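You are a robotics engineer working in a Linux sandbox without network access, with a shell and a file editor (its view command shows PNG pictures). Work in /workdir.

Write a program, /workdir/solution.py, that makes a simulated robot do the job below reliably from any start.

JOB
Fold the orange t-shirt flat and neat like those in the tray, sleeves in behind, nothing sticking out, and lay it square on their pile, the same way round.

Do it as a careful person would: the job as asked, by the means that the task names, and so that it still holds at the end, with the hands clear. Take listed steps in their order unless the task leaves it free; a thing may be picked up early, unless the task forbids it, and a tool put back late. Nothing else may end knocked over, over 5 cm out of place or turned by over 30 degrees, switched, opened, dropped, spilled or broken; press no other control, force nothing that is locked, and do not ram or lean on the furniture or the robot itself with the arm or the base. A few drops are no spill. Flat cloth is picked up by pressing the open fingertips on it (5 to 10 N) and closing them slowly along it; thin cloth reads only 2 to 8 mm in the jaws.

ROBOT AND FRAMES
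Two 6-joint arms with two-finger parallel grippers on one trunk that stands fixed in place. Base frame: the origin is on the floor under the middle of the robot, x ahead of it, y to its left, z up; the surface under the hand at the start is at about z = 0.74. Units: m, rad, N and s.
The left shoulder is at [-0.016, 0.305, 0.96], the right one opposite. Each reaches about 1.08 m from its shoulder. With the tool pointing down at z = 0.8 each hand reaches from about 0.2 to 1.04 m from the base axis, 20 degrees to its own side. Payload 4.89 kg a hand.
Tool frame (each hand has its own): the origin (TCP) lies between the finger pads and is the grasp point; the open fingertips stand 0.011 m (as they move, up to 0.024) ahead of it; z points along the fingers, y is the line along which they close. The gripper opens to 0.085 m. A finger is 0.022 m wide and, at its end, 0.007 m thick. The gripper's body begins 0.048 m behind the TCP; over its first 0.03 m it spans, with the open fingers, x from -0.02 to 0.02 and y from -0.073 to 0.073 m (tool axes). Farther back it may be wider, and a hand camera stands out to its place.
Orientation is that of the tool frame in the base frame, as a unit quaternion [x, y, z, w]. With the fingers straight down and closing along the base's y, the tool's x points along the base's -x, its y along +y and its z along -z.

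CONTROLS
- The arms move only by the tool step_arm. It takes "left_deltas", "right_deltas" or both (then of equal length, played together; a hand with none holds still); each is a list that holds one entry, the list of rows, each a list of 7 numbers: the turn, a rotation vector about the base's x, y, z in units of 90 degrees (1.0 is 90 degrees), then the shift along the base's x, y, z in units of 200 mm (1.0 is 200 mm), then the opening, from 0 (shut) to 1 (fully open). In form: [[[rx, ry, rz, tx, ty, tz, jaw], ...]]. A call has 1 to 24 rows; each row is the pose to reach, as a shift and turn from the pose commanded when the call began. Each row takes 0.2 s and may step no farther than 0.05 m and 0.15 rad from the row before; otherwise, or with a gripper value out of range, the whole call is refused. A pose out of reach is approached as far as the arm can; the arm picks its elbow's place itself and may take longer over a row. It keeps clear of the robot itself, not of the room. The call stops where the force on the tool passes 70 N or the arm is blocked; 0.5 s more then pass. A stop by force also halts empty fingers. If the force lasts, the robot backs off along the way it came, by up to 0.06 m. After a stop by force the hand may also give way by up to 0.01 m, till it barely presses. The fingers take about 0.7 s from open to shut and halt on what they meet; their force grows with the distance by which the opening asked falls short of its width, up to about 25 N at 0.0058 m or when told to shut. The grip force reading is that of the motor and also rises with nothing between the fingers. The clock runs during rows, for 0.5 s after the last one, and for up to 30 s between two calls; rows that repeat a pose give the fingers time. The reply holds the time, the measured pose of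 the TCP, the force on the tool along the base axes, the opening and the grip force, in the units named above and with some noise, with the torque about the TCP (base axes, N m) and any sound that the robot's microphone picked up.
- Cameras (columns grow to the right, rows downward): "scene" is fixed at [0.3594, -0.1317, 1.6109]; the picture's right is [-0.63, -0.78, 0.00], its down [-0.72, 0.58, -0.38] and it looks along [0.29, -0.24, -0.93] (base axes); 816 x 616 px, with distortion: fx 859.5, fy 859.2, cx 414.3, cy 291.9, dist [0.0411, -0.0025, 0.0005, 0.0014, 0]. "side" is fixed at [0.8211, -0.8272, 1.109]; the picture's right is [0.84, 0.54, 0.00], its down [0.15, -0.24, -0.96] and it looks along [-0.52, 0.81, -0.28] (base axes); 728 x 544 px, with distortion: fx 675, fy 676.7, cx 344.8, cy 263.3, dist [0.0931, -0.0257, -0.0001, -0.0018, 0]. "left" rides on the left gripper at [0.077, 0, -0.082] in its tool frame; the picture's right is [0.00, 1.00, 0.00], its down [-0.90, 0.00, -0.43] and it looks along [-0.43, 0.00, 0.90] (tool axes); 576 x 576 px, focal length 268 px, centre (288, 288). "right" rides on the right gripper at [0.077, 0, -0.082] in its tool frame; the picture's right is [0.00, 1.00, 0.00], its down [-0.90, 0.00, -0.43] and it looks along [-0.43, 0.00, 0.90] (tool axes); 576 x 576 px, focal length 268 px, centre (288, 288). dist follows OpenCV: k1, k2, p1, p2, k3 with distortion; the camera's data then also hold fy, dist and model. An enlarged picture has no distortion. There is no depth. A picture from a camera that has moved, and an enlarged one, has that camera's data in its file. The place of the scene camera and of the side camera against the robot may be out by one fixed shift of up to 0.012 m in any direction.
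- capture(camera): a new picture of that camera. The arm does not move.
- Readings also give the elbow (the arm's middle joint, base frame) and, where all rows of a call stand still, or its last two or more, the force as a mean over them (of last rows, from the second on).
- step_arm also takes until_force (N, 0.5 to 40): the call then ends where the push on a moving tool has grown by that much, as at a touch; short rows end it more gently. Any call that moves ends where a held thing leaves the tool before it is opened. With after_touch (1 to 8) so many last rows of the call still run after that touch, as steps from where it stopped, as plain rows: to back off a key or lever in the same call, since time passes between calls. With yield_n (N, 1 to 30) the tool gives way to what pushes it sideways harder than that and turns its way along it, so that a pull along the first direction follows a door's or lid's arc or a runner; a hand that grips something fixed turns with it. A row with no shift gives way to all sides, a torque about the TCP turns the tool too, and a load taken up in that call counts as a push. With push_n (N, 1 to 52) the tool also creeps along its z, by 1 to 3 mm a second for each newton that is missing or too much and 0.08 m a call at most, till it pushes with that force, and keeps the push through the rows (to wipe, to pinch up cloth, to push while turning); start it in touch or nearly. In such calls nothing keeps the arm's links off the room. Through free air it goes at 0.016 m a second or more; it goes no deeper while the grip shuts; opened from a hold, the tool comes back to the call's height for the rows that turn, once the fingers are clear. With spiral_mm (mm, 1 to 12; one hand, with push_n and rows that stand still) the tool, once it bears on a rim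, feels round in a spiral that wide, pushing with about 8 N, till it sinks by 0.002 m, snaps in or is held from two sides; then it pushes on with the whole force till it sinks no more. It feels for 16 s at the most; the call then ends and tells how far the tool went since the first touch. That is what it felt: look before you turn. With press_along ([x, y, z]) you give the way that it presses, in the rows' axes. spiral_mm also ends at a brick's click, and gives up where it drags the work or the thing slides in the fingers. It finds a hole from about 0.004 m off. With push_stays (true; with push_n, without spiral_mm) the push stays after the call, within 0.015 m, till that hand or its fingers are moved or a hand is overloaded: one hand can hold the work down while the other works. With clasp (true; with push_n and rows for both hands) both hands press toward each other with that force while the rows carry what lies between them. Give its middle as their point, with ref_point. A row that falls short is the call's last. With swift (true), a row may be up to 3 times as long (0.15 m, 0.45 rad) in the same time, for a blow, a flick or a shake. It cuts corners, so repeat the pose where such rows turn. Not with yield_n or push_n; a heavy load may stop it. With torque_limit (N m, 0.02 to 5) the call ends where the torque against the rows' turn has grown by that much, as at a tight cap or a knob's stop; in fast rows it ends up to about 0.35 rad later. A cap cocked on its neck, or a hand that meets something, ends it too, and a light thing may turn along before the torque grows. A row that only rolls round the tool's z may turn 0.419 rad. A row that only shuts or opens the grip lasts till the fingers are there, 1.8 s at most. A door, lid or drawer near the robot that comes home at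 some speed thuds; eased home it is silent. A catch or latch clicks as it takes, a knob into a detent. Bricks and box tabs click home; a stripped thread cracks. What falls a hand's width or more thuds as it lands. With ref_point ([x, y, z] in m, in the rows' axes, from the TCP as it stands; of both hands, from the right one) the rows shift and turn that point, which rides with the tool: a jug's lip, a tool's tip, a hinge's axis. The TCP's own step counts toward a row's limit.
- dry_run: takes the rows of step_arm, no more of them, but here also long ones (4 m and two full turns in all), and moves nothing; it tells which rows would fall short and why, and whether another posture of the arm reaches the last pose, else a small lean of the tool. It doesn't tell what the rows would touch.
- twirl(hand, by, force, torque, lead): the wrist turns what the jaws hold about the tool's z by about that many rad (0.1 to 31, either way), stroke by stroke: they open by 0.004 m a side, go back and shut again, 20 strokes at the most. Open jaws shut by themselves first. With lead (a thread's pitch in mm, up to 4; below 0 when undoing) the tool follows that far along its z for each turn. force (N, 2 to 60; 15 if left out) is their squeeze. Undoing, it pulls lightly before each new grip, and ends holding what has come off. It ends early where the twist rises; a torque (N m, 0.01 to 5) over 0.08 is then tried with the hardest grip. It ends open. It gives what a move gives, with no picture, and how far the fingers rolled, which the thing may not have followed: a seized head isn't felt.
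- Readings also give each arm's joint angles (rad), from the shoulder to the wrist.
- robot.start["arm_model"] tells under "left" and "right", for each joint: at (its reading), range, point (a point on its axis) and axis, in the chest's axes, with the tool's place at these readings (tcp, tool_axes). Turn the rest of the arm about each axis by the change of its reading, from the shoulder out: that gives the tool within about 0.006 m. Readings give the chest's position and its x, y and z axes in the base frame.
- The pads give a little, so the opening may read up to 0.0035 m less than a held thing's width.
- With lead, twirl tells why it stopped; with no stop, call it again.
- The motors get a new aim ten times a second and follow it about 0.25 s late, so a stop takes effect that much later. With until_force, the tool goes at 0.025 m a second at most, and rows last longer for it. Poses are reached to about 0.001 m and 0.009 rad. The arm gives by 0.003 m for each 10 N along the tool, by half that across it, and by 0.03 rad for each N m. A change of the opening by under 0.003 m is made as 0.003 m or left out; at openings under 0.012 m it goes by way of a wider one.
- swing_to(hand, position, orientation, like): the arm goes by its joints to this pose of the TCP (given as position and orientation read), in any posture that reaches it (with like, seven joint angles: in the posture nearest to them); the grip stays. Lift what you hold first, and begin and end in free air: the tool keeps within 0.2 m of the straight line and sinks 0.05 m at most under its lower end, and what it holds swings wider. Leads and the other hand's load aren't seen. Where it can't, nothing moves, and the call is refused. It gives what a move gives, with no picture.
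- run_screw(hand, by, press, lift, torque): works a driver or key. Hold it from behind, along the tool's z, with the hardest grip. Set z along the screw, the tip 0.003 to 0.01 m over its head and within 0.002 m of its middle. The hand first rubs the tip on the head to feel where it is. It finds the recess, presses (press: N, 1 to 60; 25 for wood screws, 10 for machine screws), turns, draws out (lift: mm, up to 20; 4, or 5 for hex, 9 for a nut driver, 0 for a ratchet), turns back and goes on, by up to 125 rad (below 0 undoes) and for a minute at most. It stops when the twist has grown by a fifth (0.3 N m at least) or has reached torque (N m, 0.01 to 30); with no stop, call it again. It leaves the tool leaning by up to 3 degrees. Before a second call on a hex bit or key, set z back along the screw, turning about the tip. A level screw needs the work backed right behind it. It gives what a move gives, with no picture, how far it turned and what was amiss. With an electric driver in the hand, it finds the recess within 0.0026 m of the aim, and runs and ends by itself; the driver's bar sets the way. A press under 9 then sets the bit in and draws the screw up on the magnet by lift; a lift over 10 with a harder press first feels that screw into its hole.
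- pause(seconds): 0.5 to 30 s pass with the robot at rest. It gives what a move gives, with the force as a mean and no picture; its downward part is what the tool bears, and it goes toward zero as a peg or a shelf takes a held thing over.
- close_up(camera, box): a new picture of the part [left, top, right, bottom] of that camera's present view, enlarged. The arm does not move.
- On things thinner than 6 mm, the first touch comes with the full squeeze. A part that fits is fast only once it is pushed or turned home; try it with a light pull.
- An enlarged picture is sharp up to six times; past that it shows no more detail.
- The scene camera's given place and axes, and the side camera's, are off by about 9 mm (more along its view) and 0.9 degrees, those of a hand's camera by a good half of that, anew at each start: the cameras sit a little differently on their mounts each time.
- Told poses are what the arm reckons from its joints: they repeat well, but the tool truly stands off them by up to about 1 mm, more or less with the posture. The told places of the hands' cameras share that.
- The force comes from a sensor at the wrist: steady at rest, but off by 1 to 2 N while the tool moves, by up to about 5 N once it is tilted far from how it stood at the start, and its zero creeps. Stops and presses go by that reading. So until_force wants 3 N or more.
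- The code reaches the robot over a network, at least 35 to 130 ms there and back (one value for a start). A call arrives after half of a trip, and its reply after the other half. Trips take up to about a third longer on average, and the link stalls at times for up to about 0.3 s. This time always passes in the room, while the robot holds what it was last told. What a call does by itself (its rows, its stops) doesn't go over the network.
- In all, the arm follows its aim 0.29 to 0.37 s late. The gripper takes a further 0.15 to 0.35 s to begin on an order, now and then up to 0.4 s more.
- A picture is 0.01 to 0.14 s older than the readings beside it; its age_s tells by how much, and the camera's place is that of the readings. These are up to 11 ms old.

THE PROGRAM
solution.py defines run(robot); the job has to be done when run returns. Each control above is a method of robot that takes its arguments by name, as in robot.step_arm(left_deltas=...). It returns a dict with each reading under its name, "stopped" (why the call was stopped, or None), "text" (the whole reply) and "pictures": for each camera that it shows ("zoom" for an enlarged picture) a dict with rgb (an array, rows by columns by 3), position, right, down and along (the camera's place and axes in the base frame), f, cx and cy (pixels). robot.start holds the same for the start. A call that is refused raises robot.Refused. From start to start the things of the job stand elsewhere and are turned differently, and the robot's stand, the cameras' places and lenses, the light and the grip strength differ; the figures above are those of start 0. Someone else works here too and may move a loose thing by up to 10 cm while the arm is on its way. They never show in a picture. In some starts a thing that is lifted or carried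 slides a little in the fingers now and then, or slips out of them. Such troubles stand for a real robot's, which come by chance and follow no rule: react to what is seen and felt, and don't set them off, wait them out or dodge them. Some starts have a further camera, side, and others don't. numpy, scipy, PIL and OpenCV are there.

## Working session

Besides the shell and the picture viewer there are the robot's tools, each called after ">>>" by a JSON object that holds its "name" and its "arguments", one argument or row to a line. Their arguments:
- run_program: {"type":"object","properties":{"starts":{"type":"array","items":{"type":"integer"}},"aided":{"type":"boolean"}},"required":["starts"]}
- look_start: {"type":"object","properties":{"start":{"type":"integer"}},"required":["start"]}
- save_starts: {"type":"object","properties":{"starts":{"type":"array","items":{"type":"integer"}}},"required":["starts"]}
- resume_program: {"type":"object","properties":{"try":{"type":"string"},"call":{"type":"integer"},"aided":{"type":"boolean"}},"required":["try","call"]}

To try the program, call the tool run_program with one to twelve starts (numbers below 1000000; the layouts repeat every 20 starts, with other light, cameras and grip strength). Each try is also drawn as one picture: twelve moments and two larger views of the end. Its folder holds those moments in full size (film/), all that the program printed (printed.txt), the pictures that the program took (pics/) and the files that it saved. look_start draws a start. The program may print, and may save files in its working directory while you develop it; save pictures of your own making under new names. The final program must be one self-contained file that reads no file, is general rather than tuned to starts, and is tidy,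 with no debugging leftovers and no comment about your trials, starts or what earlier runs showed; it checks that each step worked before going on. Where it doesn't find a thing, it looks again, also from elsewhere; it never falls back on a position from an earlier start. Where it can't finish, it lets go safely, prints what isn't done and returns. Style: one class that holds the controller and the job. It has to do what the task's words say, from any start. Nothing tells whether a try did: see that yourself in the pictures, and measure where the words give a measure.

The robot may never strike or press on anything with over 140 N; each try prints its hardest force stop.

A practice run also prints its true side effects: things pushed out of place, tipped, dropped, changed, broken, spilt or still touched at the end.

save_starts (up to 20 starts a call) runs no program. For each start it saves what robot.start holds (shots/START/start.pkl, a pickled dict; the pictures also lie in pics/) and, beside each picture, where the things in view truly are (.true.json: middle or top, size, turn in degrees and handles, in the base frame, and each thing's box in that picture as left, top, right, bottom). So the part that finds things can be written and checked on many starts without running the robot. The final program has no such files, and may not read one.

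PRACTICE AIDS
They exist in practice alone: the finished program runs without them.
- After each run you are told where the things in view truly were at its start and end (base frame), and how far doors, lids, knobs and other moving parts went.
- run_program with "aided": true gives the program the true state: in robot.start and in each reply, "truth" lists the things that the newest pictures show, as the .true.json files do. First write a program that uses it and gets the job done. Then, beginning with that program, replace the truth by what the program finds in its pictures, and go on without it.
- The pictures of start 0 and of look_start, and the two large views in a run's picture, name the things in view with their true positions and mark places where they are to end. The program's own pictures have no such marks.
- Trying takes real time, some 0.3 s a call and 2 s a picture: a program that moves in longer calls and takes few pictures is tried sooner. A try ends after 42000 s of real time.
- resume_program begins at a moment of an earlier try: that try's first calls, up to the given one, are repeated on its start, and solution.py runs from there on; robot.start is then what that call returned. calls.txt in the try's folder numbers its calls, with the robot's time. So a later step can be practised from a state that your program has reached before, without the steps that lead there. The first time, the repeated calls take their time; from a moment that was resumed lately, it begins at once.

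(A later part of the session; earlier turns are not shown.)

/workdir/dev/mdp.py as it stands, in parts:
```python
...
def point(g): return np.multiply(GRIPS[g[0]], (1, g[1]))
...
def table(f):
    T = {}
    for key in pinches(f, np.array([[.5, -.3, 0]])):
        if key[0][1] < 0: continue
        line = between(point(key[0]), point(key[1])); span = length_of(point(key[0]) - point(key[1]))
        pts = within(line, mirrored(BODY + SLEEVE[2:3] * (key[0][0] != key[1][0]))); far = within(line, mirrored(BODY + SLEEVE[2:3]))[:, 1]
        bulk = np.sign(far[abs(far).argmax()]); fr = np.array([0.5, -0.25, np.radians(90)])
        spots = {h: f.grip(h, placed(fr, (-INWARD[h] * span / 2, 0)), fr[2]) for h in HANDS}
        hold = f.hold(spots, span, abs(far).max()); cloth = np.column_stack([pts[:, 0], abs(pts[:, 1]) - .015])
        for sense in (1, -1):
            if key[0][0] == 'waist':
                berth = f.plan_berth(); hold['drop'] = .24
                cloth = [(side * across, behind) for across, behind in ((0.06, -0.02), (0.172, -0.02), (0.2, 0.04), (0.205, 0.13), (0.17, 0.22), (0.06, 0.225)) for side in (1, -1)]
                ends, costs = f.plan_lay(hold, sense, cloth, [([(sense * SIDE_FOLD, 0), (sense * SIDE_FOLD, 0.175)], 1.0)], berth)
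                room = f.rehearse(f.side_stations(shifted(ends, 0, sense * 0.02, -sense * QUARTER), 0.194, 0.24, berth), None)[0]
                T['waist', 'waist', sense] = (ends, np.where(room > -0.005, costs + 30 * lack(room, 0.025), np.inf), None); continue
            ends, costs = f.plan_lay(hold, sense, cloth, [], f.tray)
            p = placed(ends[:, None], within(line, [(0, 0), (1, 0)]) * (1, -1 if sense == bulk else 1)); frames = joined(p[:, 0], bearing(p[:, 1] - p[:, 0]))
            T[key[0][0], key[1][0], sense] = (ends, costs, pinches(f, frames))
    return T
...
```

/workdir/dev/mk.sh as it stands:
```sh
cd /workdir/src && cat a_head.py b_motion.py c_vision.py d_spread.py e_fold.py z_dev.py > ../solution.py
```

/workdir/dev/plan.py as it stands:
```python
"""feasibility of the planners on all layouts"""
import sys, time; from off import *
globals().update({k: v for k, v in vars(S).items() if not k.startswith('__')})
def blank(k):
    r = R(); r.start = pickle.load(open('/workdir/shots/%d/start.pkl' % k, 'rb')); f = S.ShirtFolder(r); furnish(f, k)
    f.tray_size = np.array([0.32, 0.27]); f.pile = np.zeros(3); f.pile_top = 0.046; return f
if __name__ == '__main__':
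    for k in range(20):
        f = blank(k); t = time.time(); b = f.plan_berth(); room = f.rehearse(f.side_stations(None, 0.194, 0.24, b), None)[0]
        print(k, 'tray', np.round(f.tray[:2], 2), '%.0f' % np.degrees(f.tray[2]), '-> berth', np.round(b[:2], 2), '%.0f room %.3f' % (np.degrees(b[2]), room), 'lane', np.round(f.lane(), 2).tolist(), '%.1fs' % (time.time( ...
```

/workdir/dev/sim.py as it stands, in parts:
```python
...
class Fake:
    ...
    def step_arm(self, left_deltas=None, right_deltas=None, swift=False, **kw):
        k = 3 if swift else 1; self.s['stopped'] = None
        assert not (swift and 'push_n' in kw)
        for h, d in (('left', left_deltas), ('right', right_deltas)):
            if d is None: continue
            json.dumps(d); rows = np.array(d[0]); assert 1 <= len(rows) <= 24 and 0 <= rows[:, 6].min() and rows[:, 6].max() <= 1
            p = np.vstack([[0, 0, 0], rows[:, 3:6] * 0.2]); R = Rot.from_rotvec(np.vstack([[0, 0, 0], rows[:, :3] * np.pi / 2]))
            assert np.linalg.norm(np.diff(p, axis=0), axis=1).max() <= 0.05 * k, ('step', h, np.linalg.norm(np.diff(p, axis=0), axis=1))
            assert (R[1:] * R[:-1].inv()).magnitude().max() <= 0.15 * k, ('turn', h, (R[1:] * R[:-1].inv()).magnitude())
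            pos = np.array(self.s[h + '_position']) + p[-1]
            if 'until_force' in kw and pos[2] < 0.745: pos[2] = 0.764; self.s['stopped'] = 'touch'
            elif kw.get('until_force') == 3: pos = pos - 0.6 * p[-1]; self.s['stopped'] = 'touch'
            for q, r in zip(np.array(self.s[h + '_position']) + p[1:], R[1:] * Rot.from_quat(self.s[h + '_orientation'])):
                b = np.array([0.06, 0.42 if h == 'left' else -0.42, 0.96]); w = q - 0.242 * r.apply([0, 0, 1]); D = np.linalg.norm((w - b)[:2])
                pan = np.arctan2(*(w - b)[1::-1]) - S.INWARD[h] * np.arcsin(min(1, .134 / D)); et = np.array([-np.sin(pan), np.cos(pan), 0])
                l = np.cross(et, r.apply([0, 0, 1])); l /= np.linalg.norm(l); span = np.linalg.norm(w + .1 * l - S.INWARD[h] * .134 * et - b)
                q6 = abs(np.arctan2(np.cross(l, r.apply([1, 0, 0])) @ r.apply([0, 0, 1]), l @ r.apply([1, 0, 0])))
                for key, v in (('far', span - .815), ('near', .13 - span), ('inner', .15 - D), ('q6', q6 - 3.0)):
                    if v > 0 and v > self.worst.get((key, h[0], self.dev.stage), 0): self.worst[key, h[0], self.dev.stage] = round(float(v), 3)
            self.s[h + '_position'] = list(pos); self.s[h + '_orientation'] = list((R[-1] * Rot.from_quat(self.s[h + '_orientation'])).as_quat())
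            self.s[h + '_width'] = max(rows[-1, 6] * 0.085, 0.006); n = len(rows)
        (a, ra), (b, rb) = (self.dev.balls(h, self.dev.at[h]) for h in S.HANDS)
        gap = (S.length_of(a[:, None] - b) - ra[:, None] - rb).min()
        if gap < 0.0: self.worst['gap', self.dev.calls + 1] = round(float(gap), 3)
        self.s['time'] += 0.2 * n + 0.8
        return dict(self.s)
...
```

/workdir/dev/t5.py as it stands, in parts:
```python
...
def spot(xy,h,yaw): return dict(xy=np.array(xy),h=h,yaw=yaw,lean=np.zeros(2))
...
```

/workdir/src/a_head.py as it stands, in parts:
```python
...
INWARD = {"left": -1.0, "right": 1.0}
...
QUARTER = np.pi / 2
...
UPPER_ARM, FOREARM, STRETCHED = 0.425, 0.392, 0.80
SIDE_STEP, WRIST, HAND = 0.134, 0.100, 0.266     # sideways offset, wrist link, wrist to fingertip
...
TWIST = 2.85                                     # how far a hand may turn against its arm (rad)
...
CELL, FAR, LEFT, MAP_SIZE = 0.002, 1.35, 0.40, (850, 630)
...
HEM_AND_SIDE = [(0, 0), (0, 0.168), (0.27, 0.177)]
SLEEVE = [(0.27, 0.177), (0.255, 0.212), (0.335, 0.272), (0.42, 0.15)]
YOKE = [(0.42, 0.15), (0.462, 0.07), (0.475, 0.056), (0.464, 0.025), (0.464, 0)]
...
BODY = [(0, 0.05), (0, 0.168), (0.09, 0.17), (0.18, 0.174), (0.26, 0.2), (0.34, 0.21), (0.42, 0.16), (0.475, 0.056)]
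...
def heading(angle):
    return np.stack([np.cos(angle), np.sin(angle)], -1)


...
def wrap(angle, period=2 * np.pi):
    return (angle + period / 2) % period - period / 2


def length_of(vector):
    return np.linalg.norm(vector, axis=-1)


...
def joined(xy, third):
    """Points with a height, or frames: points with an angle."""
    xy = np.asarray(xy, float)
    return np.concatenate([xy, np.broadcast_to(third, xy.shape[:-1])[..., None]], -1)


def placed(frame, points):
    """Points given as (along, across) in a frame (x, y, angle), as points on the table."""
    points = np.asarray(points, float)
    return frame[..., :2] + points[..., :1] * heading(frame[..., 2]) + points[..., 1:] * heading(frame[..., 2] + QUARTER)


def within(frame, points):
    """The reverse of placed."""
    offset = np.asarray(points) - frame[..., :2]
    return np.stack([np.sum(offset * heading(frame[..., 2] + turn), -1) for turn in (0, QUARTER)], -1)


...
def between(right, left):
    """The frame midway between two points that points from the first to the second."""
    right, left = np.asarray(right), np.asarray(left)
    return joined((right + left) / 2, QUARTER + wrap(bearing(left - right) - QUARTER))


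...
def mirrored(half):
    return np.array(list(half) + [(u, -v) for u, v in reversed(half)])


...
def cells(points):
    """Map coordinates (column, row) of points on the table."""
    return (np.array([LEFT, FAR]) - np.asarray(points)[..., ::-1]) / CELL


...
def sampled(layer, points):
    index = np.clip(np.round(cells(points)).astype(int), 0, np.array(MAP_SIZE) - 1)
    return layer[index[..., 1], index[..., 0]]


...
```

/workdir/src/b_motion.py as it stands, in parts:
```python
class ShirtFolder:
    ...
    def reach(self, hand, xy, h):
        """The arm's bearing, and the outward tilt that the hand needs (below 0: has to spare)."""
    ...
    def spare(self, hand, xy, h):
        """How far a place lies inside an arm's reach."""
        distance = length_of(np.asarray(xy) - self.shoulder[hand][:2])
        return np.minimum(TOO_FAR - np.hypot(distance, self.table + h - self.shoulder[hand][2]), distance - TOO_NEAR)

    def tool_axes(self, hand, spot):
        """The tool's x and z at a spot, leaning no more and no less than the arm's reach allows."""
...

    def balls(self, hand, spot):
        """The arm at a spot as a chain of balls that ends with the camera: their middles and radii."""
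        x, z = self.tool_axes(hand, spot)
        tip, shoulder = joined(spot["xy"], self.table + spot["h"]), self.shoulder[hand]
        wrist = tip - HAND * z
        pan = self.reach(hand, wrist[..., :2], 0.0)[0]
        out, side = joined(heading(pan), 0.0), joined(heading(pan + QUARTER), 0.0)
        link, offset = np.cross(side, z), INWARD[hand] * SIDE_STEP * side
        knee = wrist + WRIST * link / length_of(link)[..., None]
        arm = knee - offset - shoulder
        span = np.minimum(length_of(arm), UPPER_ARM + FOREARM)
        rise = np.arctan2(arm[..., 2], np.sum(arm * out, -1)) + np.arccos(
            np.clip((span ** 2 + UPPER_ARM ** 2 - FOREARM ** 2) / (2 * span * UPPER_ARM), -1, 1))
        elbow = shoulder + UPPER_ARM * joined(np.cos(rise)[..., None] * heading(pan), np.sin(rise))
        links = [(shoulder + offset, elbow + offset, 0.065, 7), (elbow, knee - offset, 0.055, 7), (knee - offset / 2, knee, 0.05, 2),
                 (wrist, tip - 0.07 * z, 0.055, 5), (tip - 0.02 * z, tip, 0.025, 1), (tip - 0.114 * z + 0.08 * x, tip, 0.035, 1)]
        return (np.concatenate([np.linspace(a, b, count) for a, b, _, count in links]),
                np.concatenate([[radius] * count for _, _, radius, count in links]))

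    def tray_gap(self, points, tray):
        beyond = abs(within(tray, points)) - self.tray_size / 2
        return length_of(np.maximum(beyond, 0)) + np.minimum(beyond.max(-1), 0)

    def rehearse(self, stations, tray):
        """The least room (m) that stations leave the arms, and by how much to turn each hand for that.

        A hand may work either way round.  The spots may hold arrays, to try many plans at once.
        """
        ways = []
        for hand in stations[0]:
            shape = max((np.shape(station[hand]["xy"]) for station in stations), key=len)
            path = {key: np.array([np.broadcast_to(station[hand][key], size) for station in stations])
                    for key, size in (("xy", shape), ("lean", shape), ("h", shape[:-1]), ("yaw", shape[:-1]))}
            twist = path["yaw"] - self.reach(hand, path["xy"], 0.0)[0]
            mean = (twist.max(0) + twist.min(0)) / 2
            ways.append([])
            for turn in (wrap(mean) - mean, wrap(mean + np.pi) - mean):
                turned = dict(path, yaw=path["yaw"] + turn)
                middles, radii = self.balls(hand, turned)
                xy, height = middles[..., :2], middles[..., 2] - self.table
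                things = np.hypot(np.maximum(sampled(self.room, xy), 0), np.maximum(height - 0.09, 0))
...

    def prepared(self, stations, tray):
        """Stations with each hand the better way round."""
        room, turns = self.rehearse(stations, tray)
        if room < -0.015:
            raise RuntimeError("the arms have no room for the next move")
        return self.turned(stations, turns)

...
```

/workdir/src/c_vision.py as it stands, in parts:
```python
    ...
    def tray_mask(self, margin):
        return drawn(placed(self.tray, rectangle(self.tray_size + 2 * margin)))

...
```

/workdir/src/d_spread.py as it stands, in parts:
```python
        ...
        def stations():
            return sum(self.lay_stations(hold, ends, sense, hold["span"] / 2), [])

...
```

```bash
cd /workdir; python3 - <<'EOF'
s = open('src/b_motion.py').read()
a = s.index("    def balls("); b = s.index("    def prepared(")
s = s[:a] + '''    def balls(self, hand, spot):
        """The arm at a spot as a chain of balls: their middles and radii.  The last two are the camera, with the hand either way round."""
        x, z = self.tool_axes(hand, spot)
        tip, shoulder = joined(spot["xy"], self.table + spot["h"]), self.shoulder[hand]
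        wrist = tip - HAND * z
        pan = self.reach(hand, wrist[..., :2], 0.0)[0]
        out, side = joined(heading(pan), 0.0), joined(heading(pan + QUARTER), 0.0)
        link, offset, y = np.cross(side, z), INWARD[hand] * SIDE_STEP * side, np.cross(z, x)
        knee = wrist + WRIST * link / length_of(link)[..., None]
        arm = knee - offset - shoulder
        span = np.minimum(length_of(arm), UPPER_ARM + FOREARM)
        rise = np.arctan2(arm[..., 2], np.sum(arm * out, -1)) + np.arccos(
            np.clip((span ** 2 + UPPER_ARM ** 2 - FOREARM ** 2) / (2 * span * UPPER_ARM), -1, 1))
        elbow = shoulder + UPPER_ARM * joined(np.cos(rise)[..., None] * heading(pan), np.sin(rise))
        links = [(shoulder + offset, elbow + offset, 0.065, 7), (elbow, knee - offset, 0.055, 7), (knee - offset / 2, knee, 0.05, 2),
                 (wrist, tip - 0.14 * z, 0.052, 3), (tip - 0.085 * z - 0.035 * y, tip - 0.085 * z + 0.035 * y, 0.03, 2),
                 (tip - 0.02 * z, tip, 0.025, 1), (tip - 0.114 * z + 0.08 * x, tip - 0.114 * z - 0.08 * x, 0.035, 2)]
        return (np.concatenate([np.linspace(a, b, count, axis=-2, dtype=np.float32) for a, b, _, count in links], -2),
                np.concatenate([[radius] * count for _, _, radius, count in links], dtype=np.float32))

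    def tray_gap(self, points, tray):
        beyond = abs(within(tray, points)) - self.tray_size / 2
        return length_of(np.maximum(beyond, 0)) + np.minimum(beyond.max(-1), 0)

    def rehearse(self, stations, tray):
        """The least room (m) that stations leave the arms, and by how much to turn each hand for that.

        A hand may work either way round.  The spots may hold arrays, to try many plans at once.
        """
        ways, chains = [], []
        for hand in stations[0]:
            shape = max((np.shape(station[hand]["xy"]) for station in stations), key=len)
            path = {key: np.array([np.broadcast_to(station[hand][key], size) for station in stations])
                    for key, size in (("xy", shape), ("lean", shape), ("h", shape[:-1]), ("yaw", shape[:-1]))}
            twist = path["yaw"] - self.reach(hand, path["xy"], 0.0)[0]
            mean = (twist.max(0) + twist.min(0)) / 2
            turns = [wrap(mean, np.pi) - mean, wrap(wrap(mean, np.pi) + np.pi) - mean]
            path["yaw"] = path["yaw"] + turns[0]
            middles, radii = self.balls(hand, path)
            chains.append(middles)
            xy, height = middles[..., :2], middles[..., 2] - self.table
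            free = np.hypot(np.maximum(sampled(self.room, xy), 0), np.maximum(height - 0.09, 0))
            if tray is not None:
                free = np.minimum(free, np.hypot(np.maximum(self.tray_gap(xy, tray), 0), np.maximum(height - 0.03, 0)))
            free[..., -2:] = np.minimum(free, height)[..., -2:]
            tilt = np.arccos(-self.tool_axes(hand, path)[1][..., 2])
            room = np.minimum(self.spare(hand, path["xy"], path["h"]), 0.1 * (0.62 + 10 * np.maximum(path["h"], 0) - tilt))
            ways.append([(np.min([room, (free - radii)[..., used].min(-1), 0.1 * (TWIST + 0.1 - abs(twist + turn))], axis=(0, 1)), turn, used)
                         for turn, used in zip(turns, (np.delete(np.arange(len(radii)), unused) for unused in (-1, -2)))])
        first, second = chains[0], np.swapaxes(chains[-1], -1, -2)
        squares = np.sum(first ** 2, -1, keepdims=True) + np.sum(second ** 2, -2, keepdims=True) - 2 * first @ second
        gaps = np.sqrt(abs(squares).min(0)) - radii - radii[:, None] + (0.01 if len(chains) == 2 else np.inf)
        rooms, turns = [], []
        for way in itertools.product(*ways):
            room = np.min([gaps[..., way[0][2][:, None], way[-1][2]].min((-2, -1))] + [one[0] for one in way], axis=0)
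            rooms.append(np.minimum(room, 0.035) - 0.002 * sum(abs(wrap(one[1])) > 1 for one in way))
            turns.append([one[1] for one in way])
        return np.max(rooms, axis=0), dict(zip(stations[0], np.choose(np.argmax(rooms, axis=0), turns)))

''' + s[b:]
open('src/b_motion.py','w').write(s)
EOF
sed -i 's/gap = (S.length_of(a\[:, None\] - b) - ra\[:, None\] - rb).min()/gap = (S.length_of(a[:, None] - b) - ra[:, None] - rb)[:-1, :-1].min()/' dev/sim.py
sh dev/mk.sh; cd dev; export OMP_NUM_THREADS=1; (python3 mdp.py 1 3 10 > /tmp/a.txt & python3 mdp.py 5 6 2 > /tmp/b.txt; wait); cat /tmp/a.txt /tmp/b.txt; python3 -m cProfile -s tottime mdp.py 5 | sed -n 8,24p
```

```text
layout 1 5s hh+1:2.4 hh-1:4.4 ch+1:5.0 ch-1:7.4 hc+1:3.6 hc-1:5.4 ss+1:4.1 ss-1:2.6 sh+1:4.1 sh-1:5.7 hs+1:3.2 hs-1:4.5 ww+1:0.7 ww-1:2.4
     h-h d-150(0.6,0.1) W+1(0.7)
     h-h d-70(2.5,0.1) W+1(0.7)
     h-c d-70(3.7,0.0) W+1(0.7)
     c-h d-160(3.2,0.6) s-s d-50(0.7,0.2) W+1(0.7)
layout 3 6s hh+1:5.9 hh-1:3.8 ch+1:5.2 ch-1:7.2 hc+1:6.8 hc-1:7.1 ss+1:4.1 ss-1:3.6 sh+1:3.8 sh-1:6.0 hs+1:4.1 hs-1:6.0 ww+1:1.8 ww-1:1.8
     h-h d-70(1.0,0.1) h-h d-70(0.8,0.2) W+1(1.8)
     h-h d-70(0.8,0.2) W+1(1.8)
     h-c d-180(1.9,0.6) s-s d30(0.8,0.0) W+1(1.8)
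     c-h d-180(1.9,0.5) s-h d-180(0.9,0.0) W-1(1.8)
layout 10 6s hh+1:3.0 hh-1:2.9 ch+1:2.7 ch-1:2.5 hc+1:2.7 hc-1:2.9 ss+1:2.4 ss-1:2.1 sh+1:2.2 sh-1:2.1 hs+1:2.0 hs-1:2.3 ww+1:0.9 ww-1:1.6
     h-h d-70(0.9,0.3) W+1(0.9)
     h-h d-80(0.7,0.2) W+1(0.9)
     h-c d-60(0.9,0.1) W+1(0.9)
     c-h d30(0.6,0.0) W+1(0.9)
layout 5 5s hh+1:7.7 hh-1:10.8 ch+1:8.4 ch-1:10.6 hc+1:5.6 hc-1:9.3 ss+1:7.0 ss-1:10.9 sh+1:6.3 sh-1:9.4 hs+1:3.9 hs-1:8.3 ww+1:1.5 ww-1:4.0
     h-h d-100(0.7,0.4) h-c d-180(3.1,0.0) W+1(1.5)
     h-h d-140(1.6,0.5) h-h d-100(0.7,0.4) h-c d-180(3.1,0.0) W+1(1.5)
     h-c d0(2.4,0.3) h-c d-180(3.1,0.0) W+1(1.5)
     c-h d0(2.1,0.4) s-s d-80(3.4,1.2) W+1(1.5)
layout 6 6s hh+1:3.1 hh-1:3.9 ch+1:6.4 ch-1:6.6 hc+1:3.7 hc-1:5.9 ss+1:4.4 ss-1:2.1 sh+1:4.5 sh-1:5.1 hs+1:2.1 hs-1:2.8 ww+1:0.8 ww-1:3.0
     h-h d-150(1.0,0.3) W+1(0.8)
     h-h d-60(1.7,0.4) W+1(0.8)
     h-c d-170(2.3,0.5) h-s d-180(0.3,0.0) W+1(0.8)
     c-h d-170(2.7,0.9) s-s d10(0.3,0.0) W+1(0.8)
layout 2 6s hh+1:2.4 hh-1:1.9 ch+1:2.3 ch-1:3.1 hc+1:2.1 hc-1:3.2 ss+1:2.0 ss-1:1.8 sh+1:1.9 sh-1:2.2 hs+1:1.8 hs-1:2.3 ww+1:0.8 ww-1:1.1
     h-h d-70(0.6,0.0) W+1(0.8)
     h-h d-70(0.1,0.0) W+1(0.8)
     h-c d-60(1.4,0.0) W+1(0.8)
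     c-h d-60(1.0,0.0) W-1(1.1)
   Ordered by: internal time

   ncalls  tottime  percall  cumtime  percall filename:lineno(function)
    18740    1.366    0.000    1.572    0.000 solution.py:50(heading)
    27784    1.220    0.000    1.220    0.000 {method 'reduce' of 'numpy.ufunc' objects}
      232    0.429    0.002    2.265    0.010 solution.py:271(rehearse)
     3574    0.265    0.000    1.696    0.000 solution.py:80(placed)
     3048    0.202    0.000    0.602    0.000 solution.py:86(within)
    21804    0.197    0.000    0.210    0.000 shape_base.py:380(stack)
      886    0.120    0.000    0.330    0.000 solution.py:142(sampled)
      886    0.102    0.000    0.103    0.000 solution.py:123(cells)
     5298    0.089    0.000    0.091    0.000 _methods.py:98(_clip)
      484    0.084    0.000    1.222    0.003 solution.py:267(tray_gap)
     2632    0.079    0.000    0.136    0.000 solution.py:215(reach)
      724    0.075    0.000    1.515    0.002 solution.py:102(abreast)
      928    0.061    0.000    0.287    0.000 solution.py:230(tool_axes)
     7593    0.059    0.000    0.324    0.000 _linalg.py:2623(norm)
```

```bash
cd /workdir/dev; cat > mdpview.py <<'EOF'
from mdp import *
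k = int(sys.argv[1]); f = blank(k); T = table(f); ims = []
for (r, l, s), (ends, costs, nxt) in T.items():
    im = np.zeros((*MAP_SIZE[::-1], 3), np.uint8); im[f.edge > 0] = 200; im[f.room < -0.01] = (255, 120, 40); im[f.tray_mask(0)] = (40, 160, 220)
    for h, col in (('left', (0, 0, 255)), ('right', (0, 160, 0))):
        for rad in (.31, .926, 1.05): cv2.circle(im, tuple(cells(f.shoulder[h][:2]).astype(int).tolist()), int(rad / CELL), col, 1)
    used = []
    for i in np.argsort(costs):
        if len(used) == 3 or not np.isfinite(costs[i]): break
        if any(abs(ends[i, 2] - u) < 0.6 for u in used): continue
        line = between(point((r, 1)), point((l, -1 if r == l else 1))); p = within(line, mirrored(HEM_AND_SIDE + SLEEVE[1:] + YOKE[1:]))
        bulk = np.sign(within(line, (.3, 0))[1]); p = p * (1, -1 if s == bulk else 1)
        if r == 'waist': p[:, 1] = -s * abs(p[:, 1])
        col = [(0, 0, 200), (0, 130, 0), (200, 0, 200)][len(used)]
        cv2.polylines(im, [cells(placed(ends[i], p)).astype(np.int32)], True, col, 3)
        w = min([v[i] for kk, v in nxt.items() if kk[0][0] == 'waist']) if nxt else 0
        cv2.putText(im, '%.0f c%.1f w%.1f' % (np.degrees(ends[i, 2]), costs[i], w), (480, 200 + 40 * len(used)), 0, 1.1, col, 3); used.append(ends[i, 2])
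    cv2.putText(im, 'R %s L %s %+d' % (r, l, s), (70, 130), 0, 1.3, (255, 255, 255), 3); ims.append(im[90:620, 50:800])
ims += [ims[0] * 0] * (-len(ims) % 5)
cv2.imwrite('../view/a.png', cv2.resize(np.vstack([np.hstack(ims[i:i + 5]) for i in range(0, len(ims), 5)]), None, fx=.5, fy=.5, interpolation=cv2.INTER_AREA))
EOF
python3 mdpview.py 5
```

```text
(no output)
```

View /workdir/view/a.png

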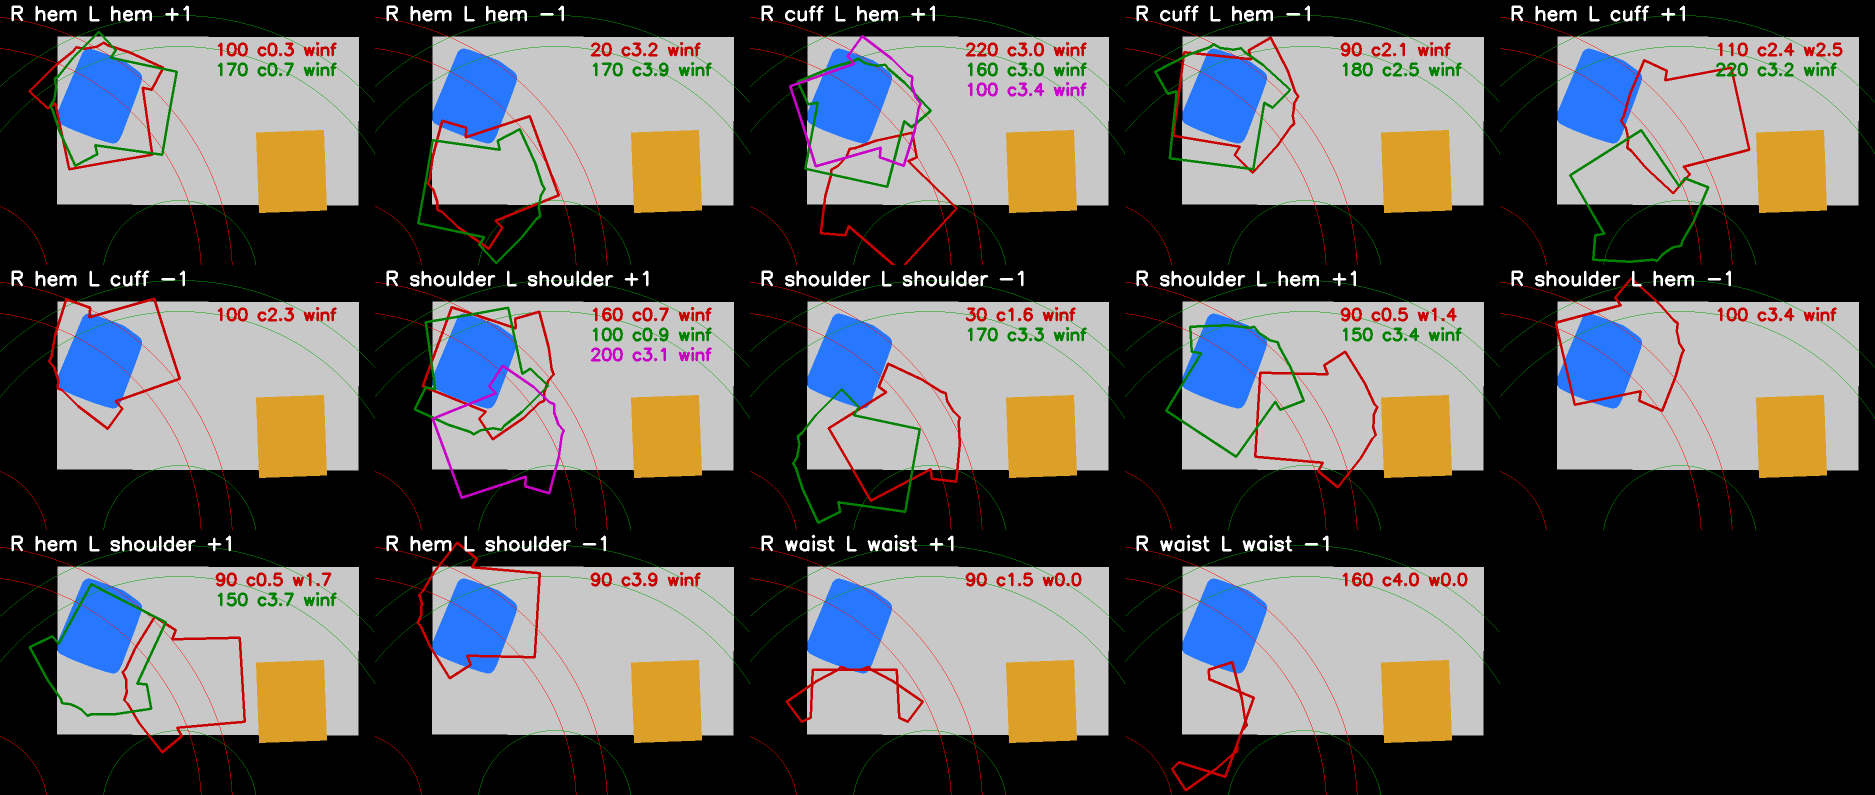

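```bash
cd /workdir; python3 - <<'EOF'
s = open('dev/mdp.py').read()
s = s.replace("pts = within(line, mirrored(BODY + SLEEVE[2:3] * (key[0][0] != key[1][0])))", "pts = within(line, mirrored(BODY + SLEEVE[2:3] * (key[0][0] != key[1][0]) + [(.1, .06), (.24, .06), (.38, .06)]))")
open('dev/mdp.py','w').write(s)
EOF
cd dev; export OMP_NUM_THREADS=1; (python3 mdp.py 0 1 2 3 4 5 6 7 8 9 > /tmp/a.txt & python3 mdp.py 10 11 12 13 14 15 16 17 18 19 > /tmp/b.txt; wait); cat /tmp/a.txt /tmp/b.txt | grep layout; grep -A4 -E "layout (1|3|5|6) " /tmp/a.txt | grep -v layout; sed -n '/def fling/,/^    def [a-z_]*(/p' x012.py ../src_021/x_base.py ../src_021/x_exp.py 2>/dev/null | head -40; ls
```

```text
layout 0 6s hh+1:2.0 hh-1:1.6 ch+1:2.5 ch-1:3.1 hc+1:2.5 hc-1:4.2 ss+1:1.9 ss-1:1.7 sh+1:1.8 sh-1:2.1 hs+1:1.5 hs-1:2.1 ww+1:0.3 ww-1:0.9
layout 1 5s hh+1:2.4 hh-1:4.4 ch+1:5.0 ch-1:7.4 hc+1:3.6 hc-1:5.4 ss+1:4.1 ss-1:2.6 sh+1:4.1 sh-1:5.7 hs+1:3.2 hs-1:4.4 ww+1:0.7 ww-1:2.4
layout 2 6s hh+1:2.3 hh-1:1.9 ch+1:2.3 ch-1:3.1 hc+1:2.1 hc-1:3.1 ss+1:2.0 ss-1:1.8 sh+1:1.9 sh-1:2.2 hs+1:1.8 hs-1:2.3 ww+1:0.8 ww-1:1.1
layout 3 6s hh+1:5.8 hh-1:3.7 ch+1:5.2 ch-1:7.2 hc+1:6.8 hc-1:7.0 ss+1:4.1 ss-1:3.6 sh+1:3.8 sh-1:6.0 hs+1:4.1 hs-1:6.0 ww+1:1.8 ww-1:1.8
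layout 4 6s hh+1:1.0 hh-1:1.1 ch+1:1.0 ch-1:1.0 hc+1:1.0 hc-1:1.1 ss+1:1.1 ss-1:1.0 sh+1:1.0 sh-1:1.0 hs+1:1.0 hs-1:1.1 ww+1:0.0 ww-1:0.3
layout 5 5s hh+1:8.6 hh-1:10.0 ch+1:8.4 ch-1:11.2 hc+1:5.6 hc-1:9.2 ss+1:7.0 ss-1:10.7 sh+1:6.3 sh-1:11.3 hs+1:3.9 hs-1:8.3 ww+1:1.5 ww-1:4.0
layout 6 6s hh+1:3.1 hh-1:3.9 ch+1:6.4 ch-1:6.6 hc+1:3.7 hc-1:5.8 ss+1:4.4 ss-1:2.1 sh+1:4.5 sh-1:5.1 hs+1:2.1 hs-1:2.8 ww+1:0.8 ww-1:3.0
layout 7 6s hh+1:1.6 hh-1:1.6 ch+1:1.6 ch-1:1.5 hc+1:1.5 hc-1:1.6 ss+1:1.5 ss-1:1.5 sh+1:1.4 sh-1:1.5 hs+1:1.4 hs-1:1.5 ww+1:0.4 ww-1:0.6
layout 8 6s hh+1:1.4 hh-1:1.3 ch+1:1.3 ch-1:1.6 hc+1:1.3 hc-1:1.8 ss+1:1.3 ss-1:1.3 sh+1:1.2 sh-1:1.5 hs+1:1.2 hs-1:1.5 ww+1:0.2 ww-1:0.3
layout 9 7s hh+1:2.2 hh-1:1.8 ch+1:2.6 ch-1:3.9 hc+1:1.5 hc-1:3.5 ss+1:1.9 ss-1:1.5 sh+1:2.0 sh-1:2.1 hs+1:1.3 hs-1:2.2 ww+1:0.3 ww-1:1.4
layout 10 6s hh+1:3.0 hh-1:2.8 ch+1:2.7 ch-1:2.5 hc+1:2.7 hc-1:2.8 ss+1:2.4 ss-1:2.0 sh+1:2.2 sh-1:2.0 hs+1:2.0 hs-1:2.3 ww+1:0.9 ww-1:1.6
layout 11 6s hh+1:1.4 hh-1:1.3 ch+1:1.5 ch-1:1.9 hc+1:1.1 hc-1:2.1 ss+1:1.4 ss-1:1.2 sh+1:1.3 sh-1:1.6 hs+1:1.1 hs-1:1.6 ww+1:0.1 ww-1:0.9
layout 12 6s hh+1:1.4 hh-1:1.6 ch+1:1.4 ch-1:1.9 hc+1:1.2 hc-1:2.1 ss+1:1.4 ss-1:1.3 sh+1:1.4 sh-1:1.7 hs+1:1.2 hs-1:1.5 ww+1:0.2 ww-1:1.2
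layout 13 6s hh+1:1.8 hh-1:1.5 ch+1:2.0 ch-1:2.4 hc+1:1.4 hc-1:2.6 ss+1:1.7 ss-1:1.4 sh+1:1.3 sh-1:1.8 hs+1:1.3 hs-1:1.9 ww+1:0.3 ww-1:0.7
layout 14 6s hh+1:1.1 hh-1:1.2 ch+1:1.1 ch-1:1.3 hc+1:1.1 hc-1:1.3 ss+1:1.2 ss-1:1.1 sh+1:1.1 sh-1:1.2 hs+1:1.2 hs-1:1.3 ww+1:0.1 ww-1:0.4
layout 15 6s hh+1:1.5 hh-1:1.2 ch+1:1.4 ch-1:1.5 hc+1:1.3 hc-1:1.8 ss+1:1.3 ss-1:1.2 sh+1:1.2 sh-1:1.2 hs+1:1.2 hs-1:1.4 ww+1:0.2 ww-1:0.4
layout 16 6s hh+1:1.5 hh-1:1.2 ch+1:1.1 ch-1:1.2 hc+1:1.2 hc-1:1.3 ss+1:1.3 ss-1:1.2 sh+1:1.1 sh-1:1.2 hs+1:1.1 hs-1:1.2 ww+1:0.1 ww-1:0.1
layout 17 6s hh+1:1.7 hh-1:1.3 ch+1:1.7 ch-1:2.1 hc+1:1.2 hc-1:2.0 ss+1:1.5 ss-1:1.3 sh+1:1.2 sh-1:1.5 hs+1:1.2 hs-1:1.7 ww+1:0.2 ww-1:0.7
layout 18 6s hh+1:1.9 hh-1:1.4 ch+1:1.7 ch-1:2.1 hc+1:1.8 hc-1:2.0 ss+1:1.6 ss-1:1.4 sh+1:1.3 sh-1:1.8 hs+1:1.5 hs-1:1.6 ww+1:0.4 ww-1:0.3
layout 19 7s hh+1:1.9 hh-1:1.4 ch+1:1.6 ch-1:1.9 hc+1:1.9 hc-1:1.9 ss+1:1.6 ss-1:1.4 sh+1:1.3 sh-1:1.8 hs+1:1.4 hs-1:1.5 ww+1:0.4 ww-1:0.3
     h-h d-150(0.6,0.1) W+1(0.7)
     h-h d-70(2.5,0.1) W+1(0.7)
     h-c d-70(3.6,0.0) W+1(0.7)
     c-h d-160(3.1,0.6) s-s d-50(0.7,0.2) W+1(0.7)
--
     h-h d-70(0.9,0.1) h-h d-70(0.7,0.2) W+1(1.8)
     h-h d-70(0.7,0.2) W+1(1.8)
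     h-c d-180(1.9,0.6) s-s d30(0.7,0.0) W+1(1.8)
     c-h d-180(1.9,0.5) s-h d-180(0.9,0.0) W-1(1.8)
--
     h-h d-60(3.2,0.5) h-s d-180(1.4,0.0) W+1(1.5)
     h-h d-70(4.2,0.9) h-s d-180(1.4,0.0) W+1(1.5)
     h-c d-170(3.8,0.5) h-s d-180(1.4,0.0) W+1(1.5)
     c-h d-180(3.4,0.5) s-h d170(1.3,0.0) W-1(4.0)
     h-h d-150(1.0,0.3) W+1(0.8)
     h-h d-60(1.7,0.4) W+1(0.8)
     h-c d-170(2.2,0.5) h-s d-180(0.3,0.0) W+1(0.8)
     c-h d-170(2.7,0.9) s-s d10(0.3,0.0) W+1(0.8)
allmaps.py
base.py
base2.py
cal.py
chain.py
dry.py
e1.py
e1b.py
e2.py
e3.py
fake.py
feas.py
fit.py
fr.py
geo.py
lay.py
maps.pkl
maps.py
mdp.py
mdpview.py
mk.sh
mont.py
mx.sh
off.py
plan.py
res.sh
seq.py
show.py
sim.py
sim_old.py
simall.sh
sol_names.py
t1.py
t2.py
t3.py
t4.py
t5.py
t6.py
tags.py
why.py
x017.py
x018.py
x020.py
x021.py
```

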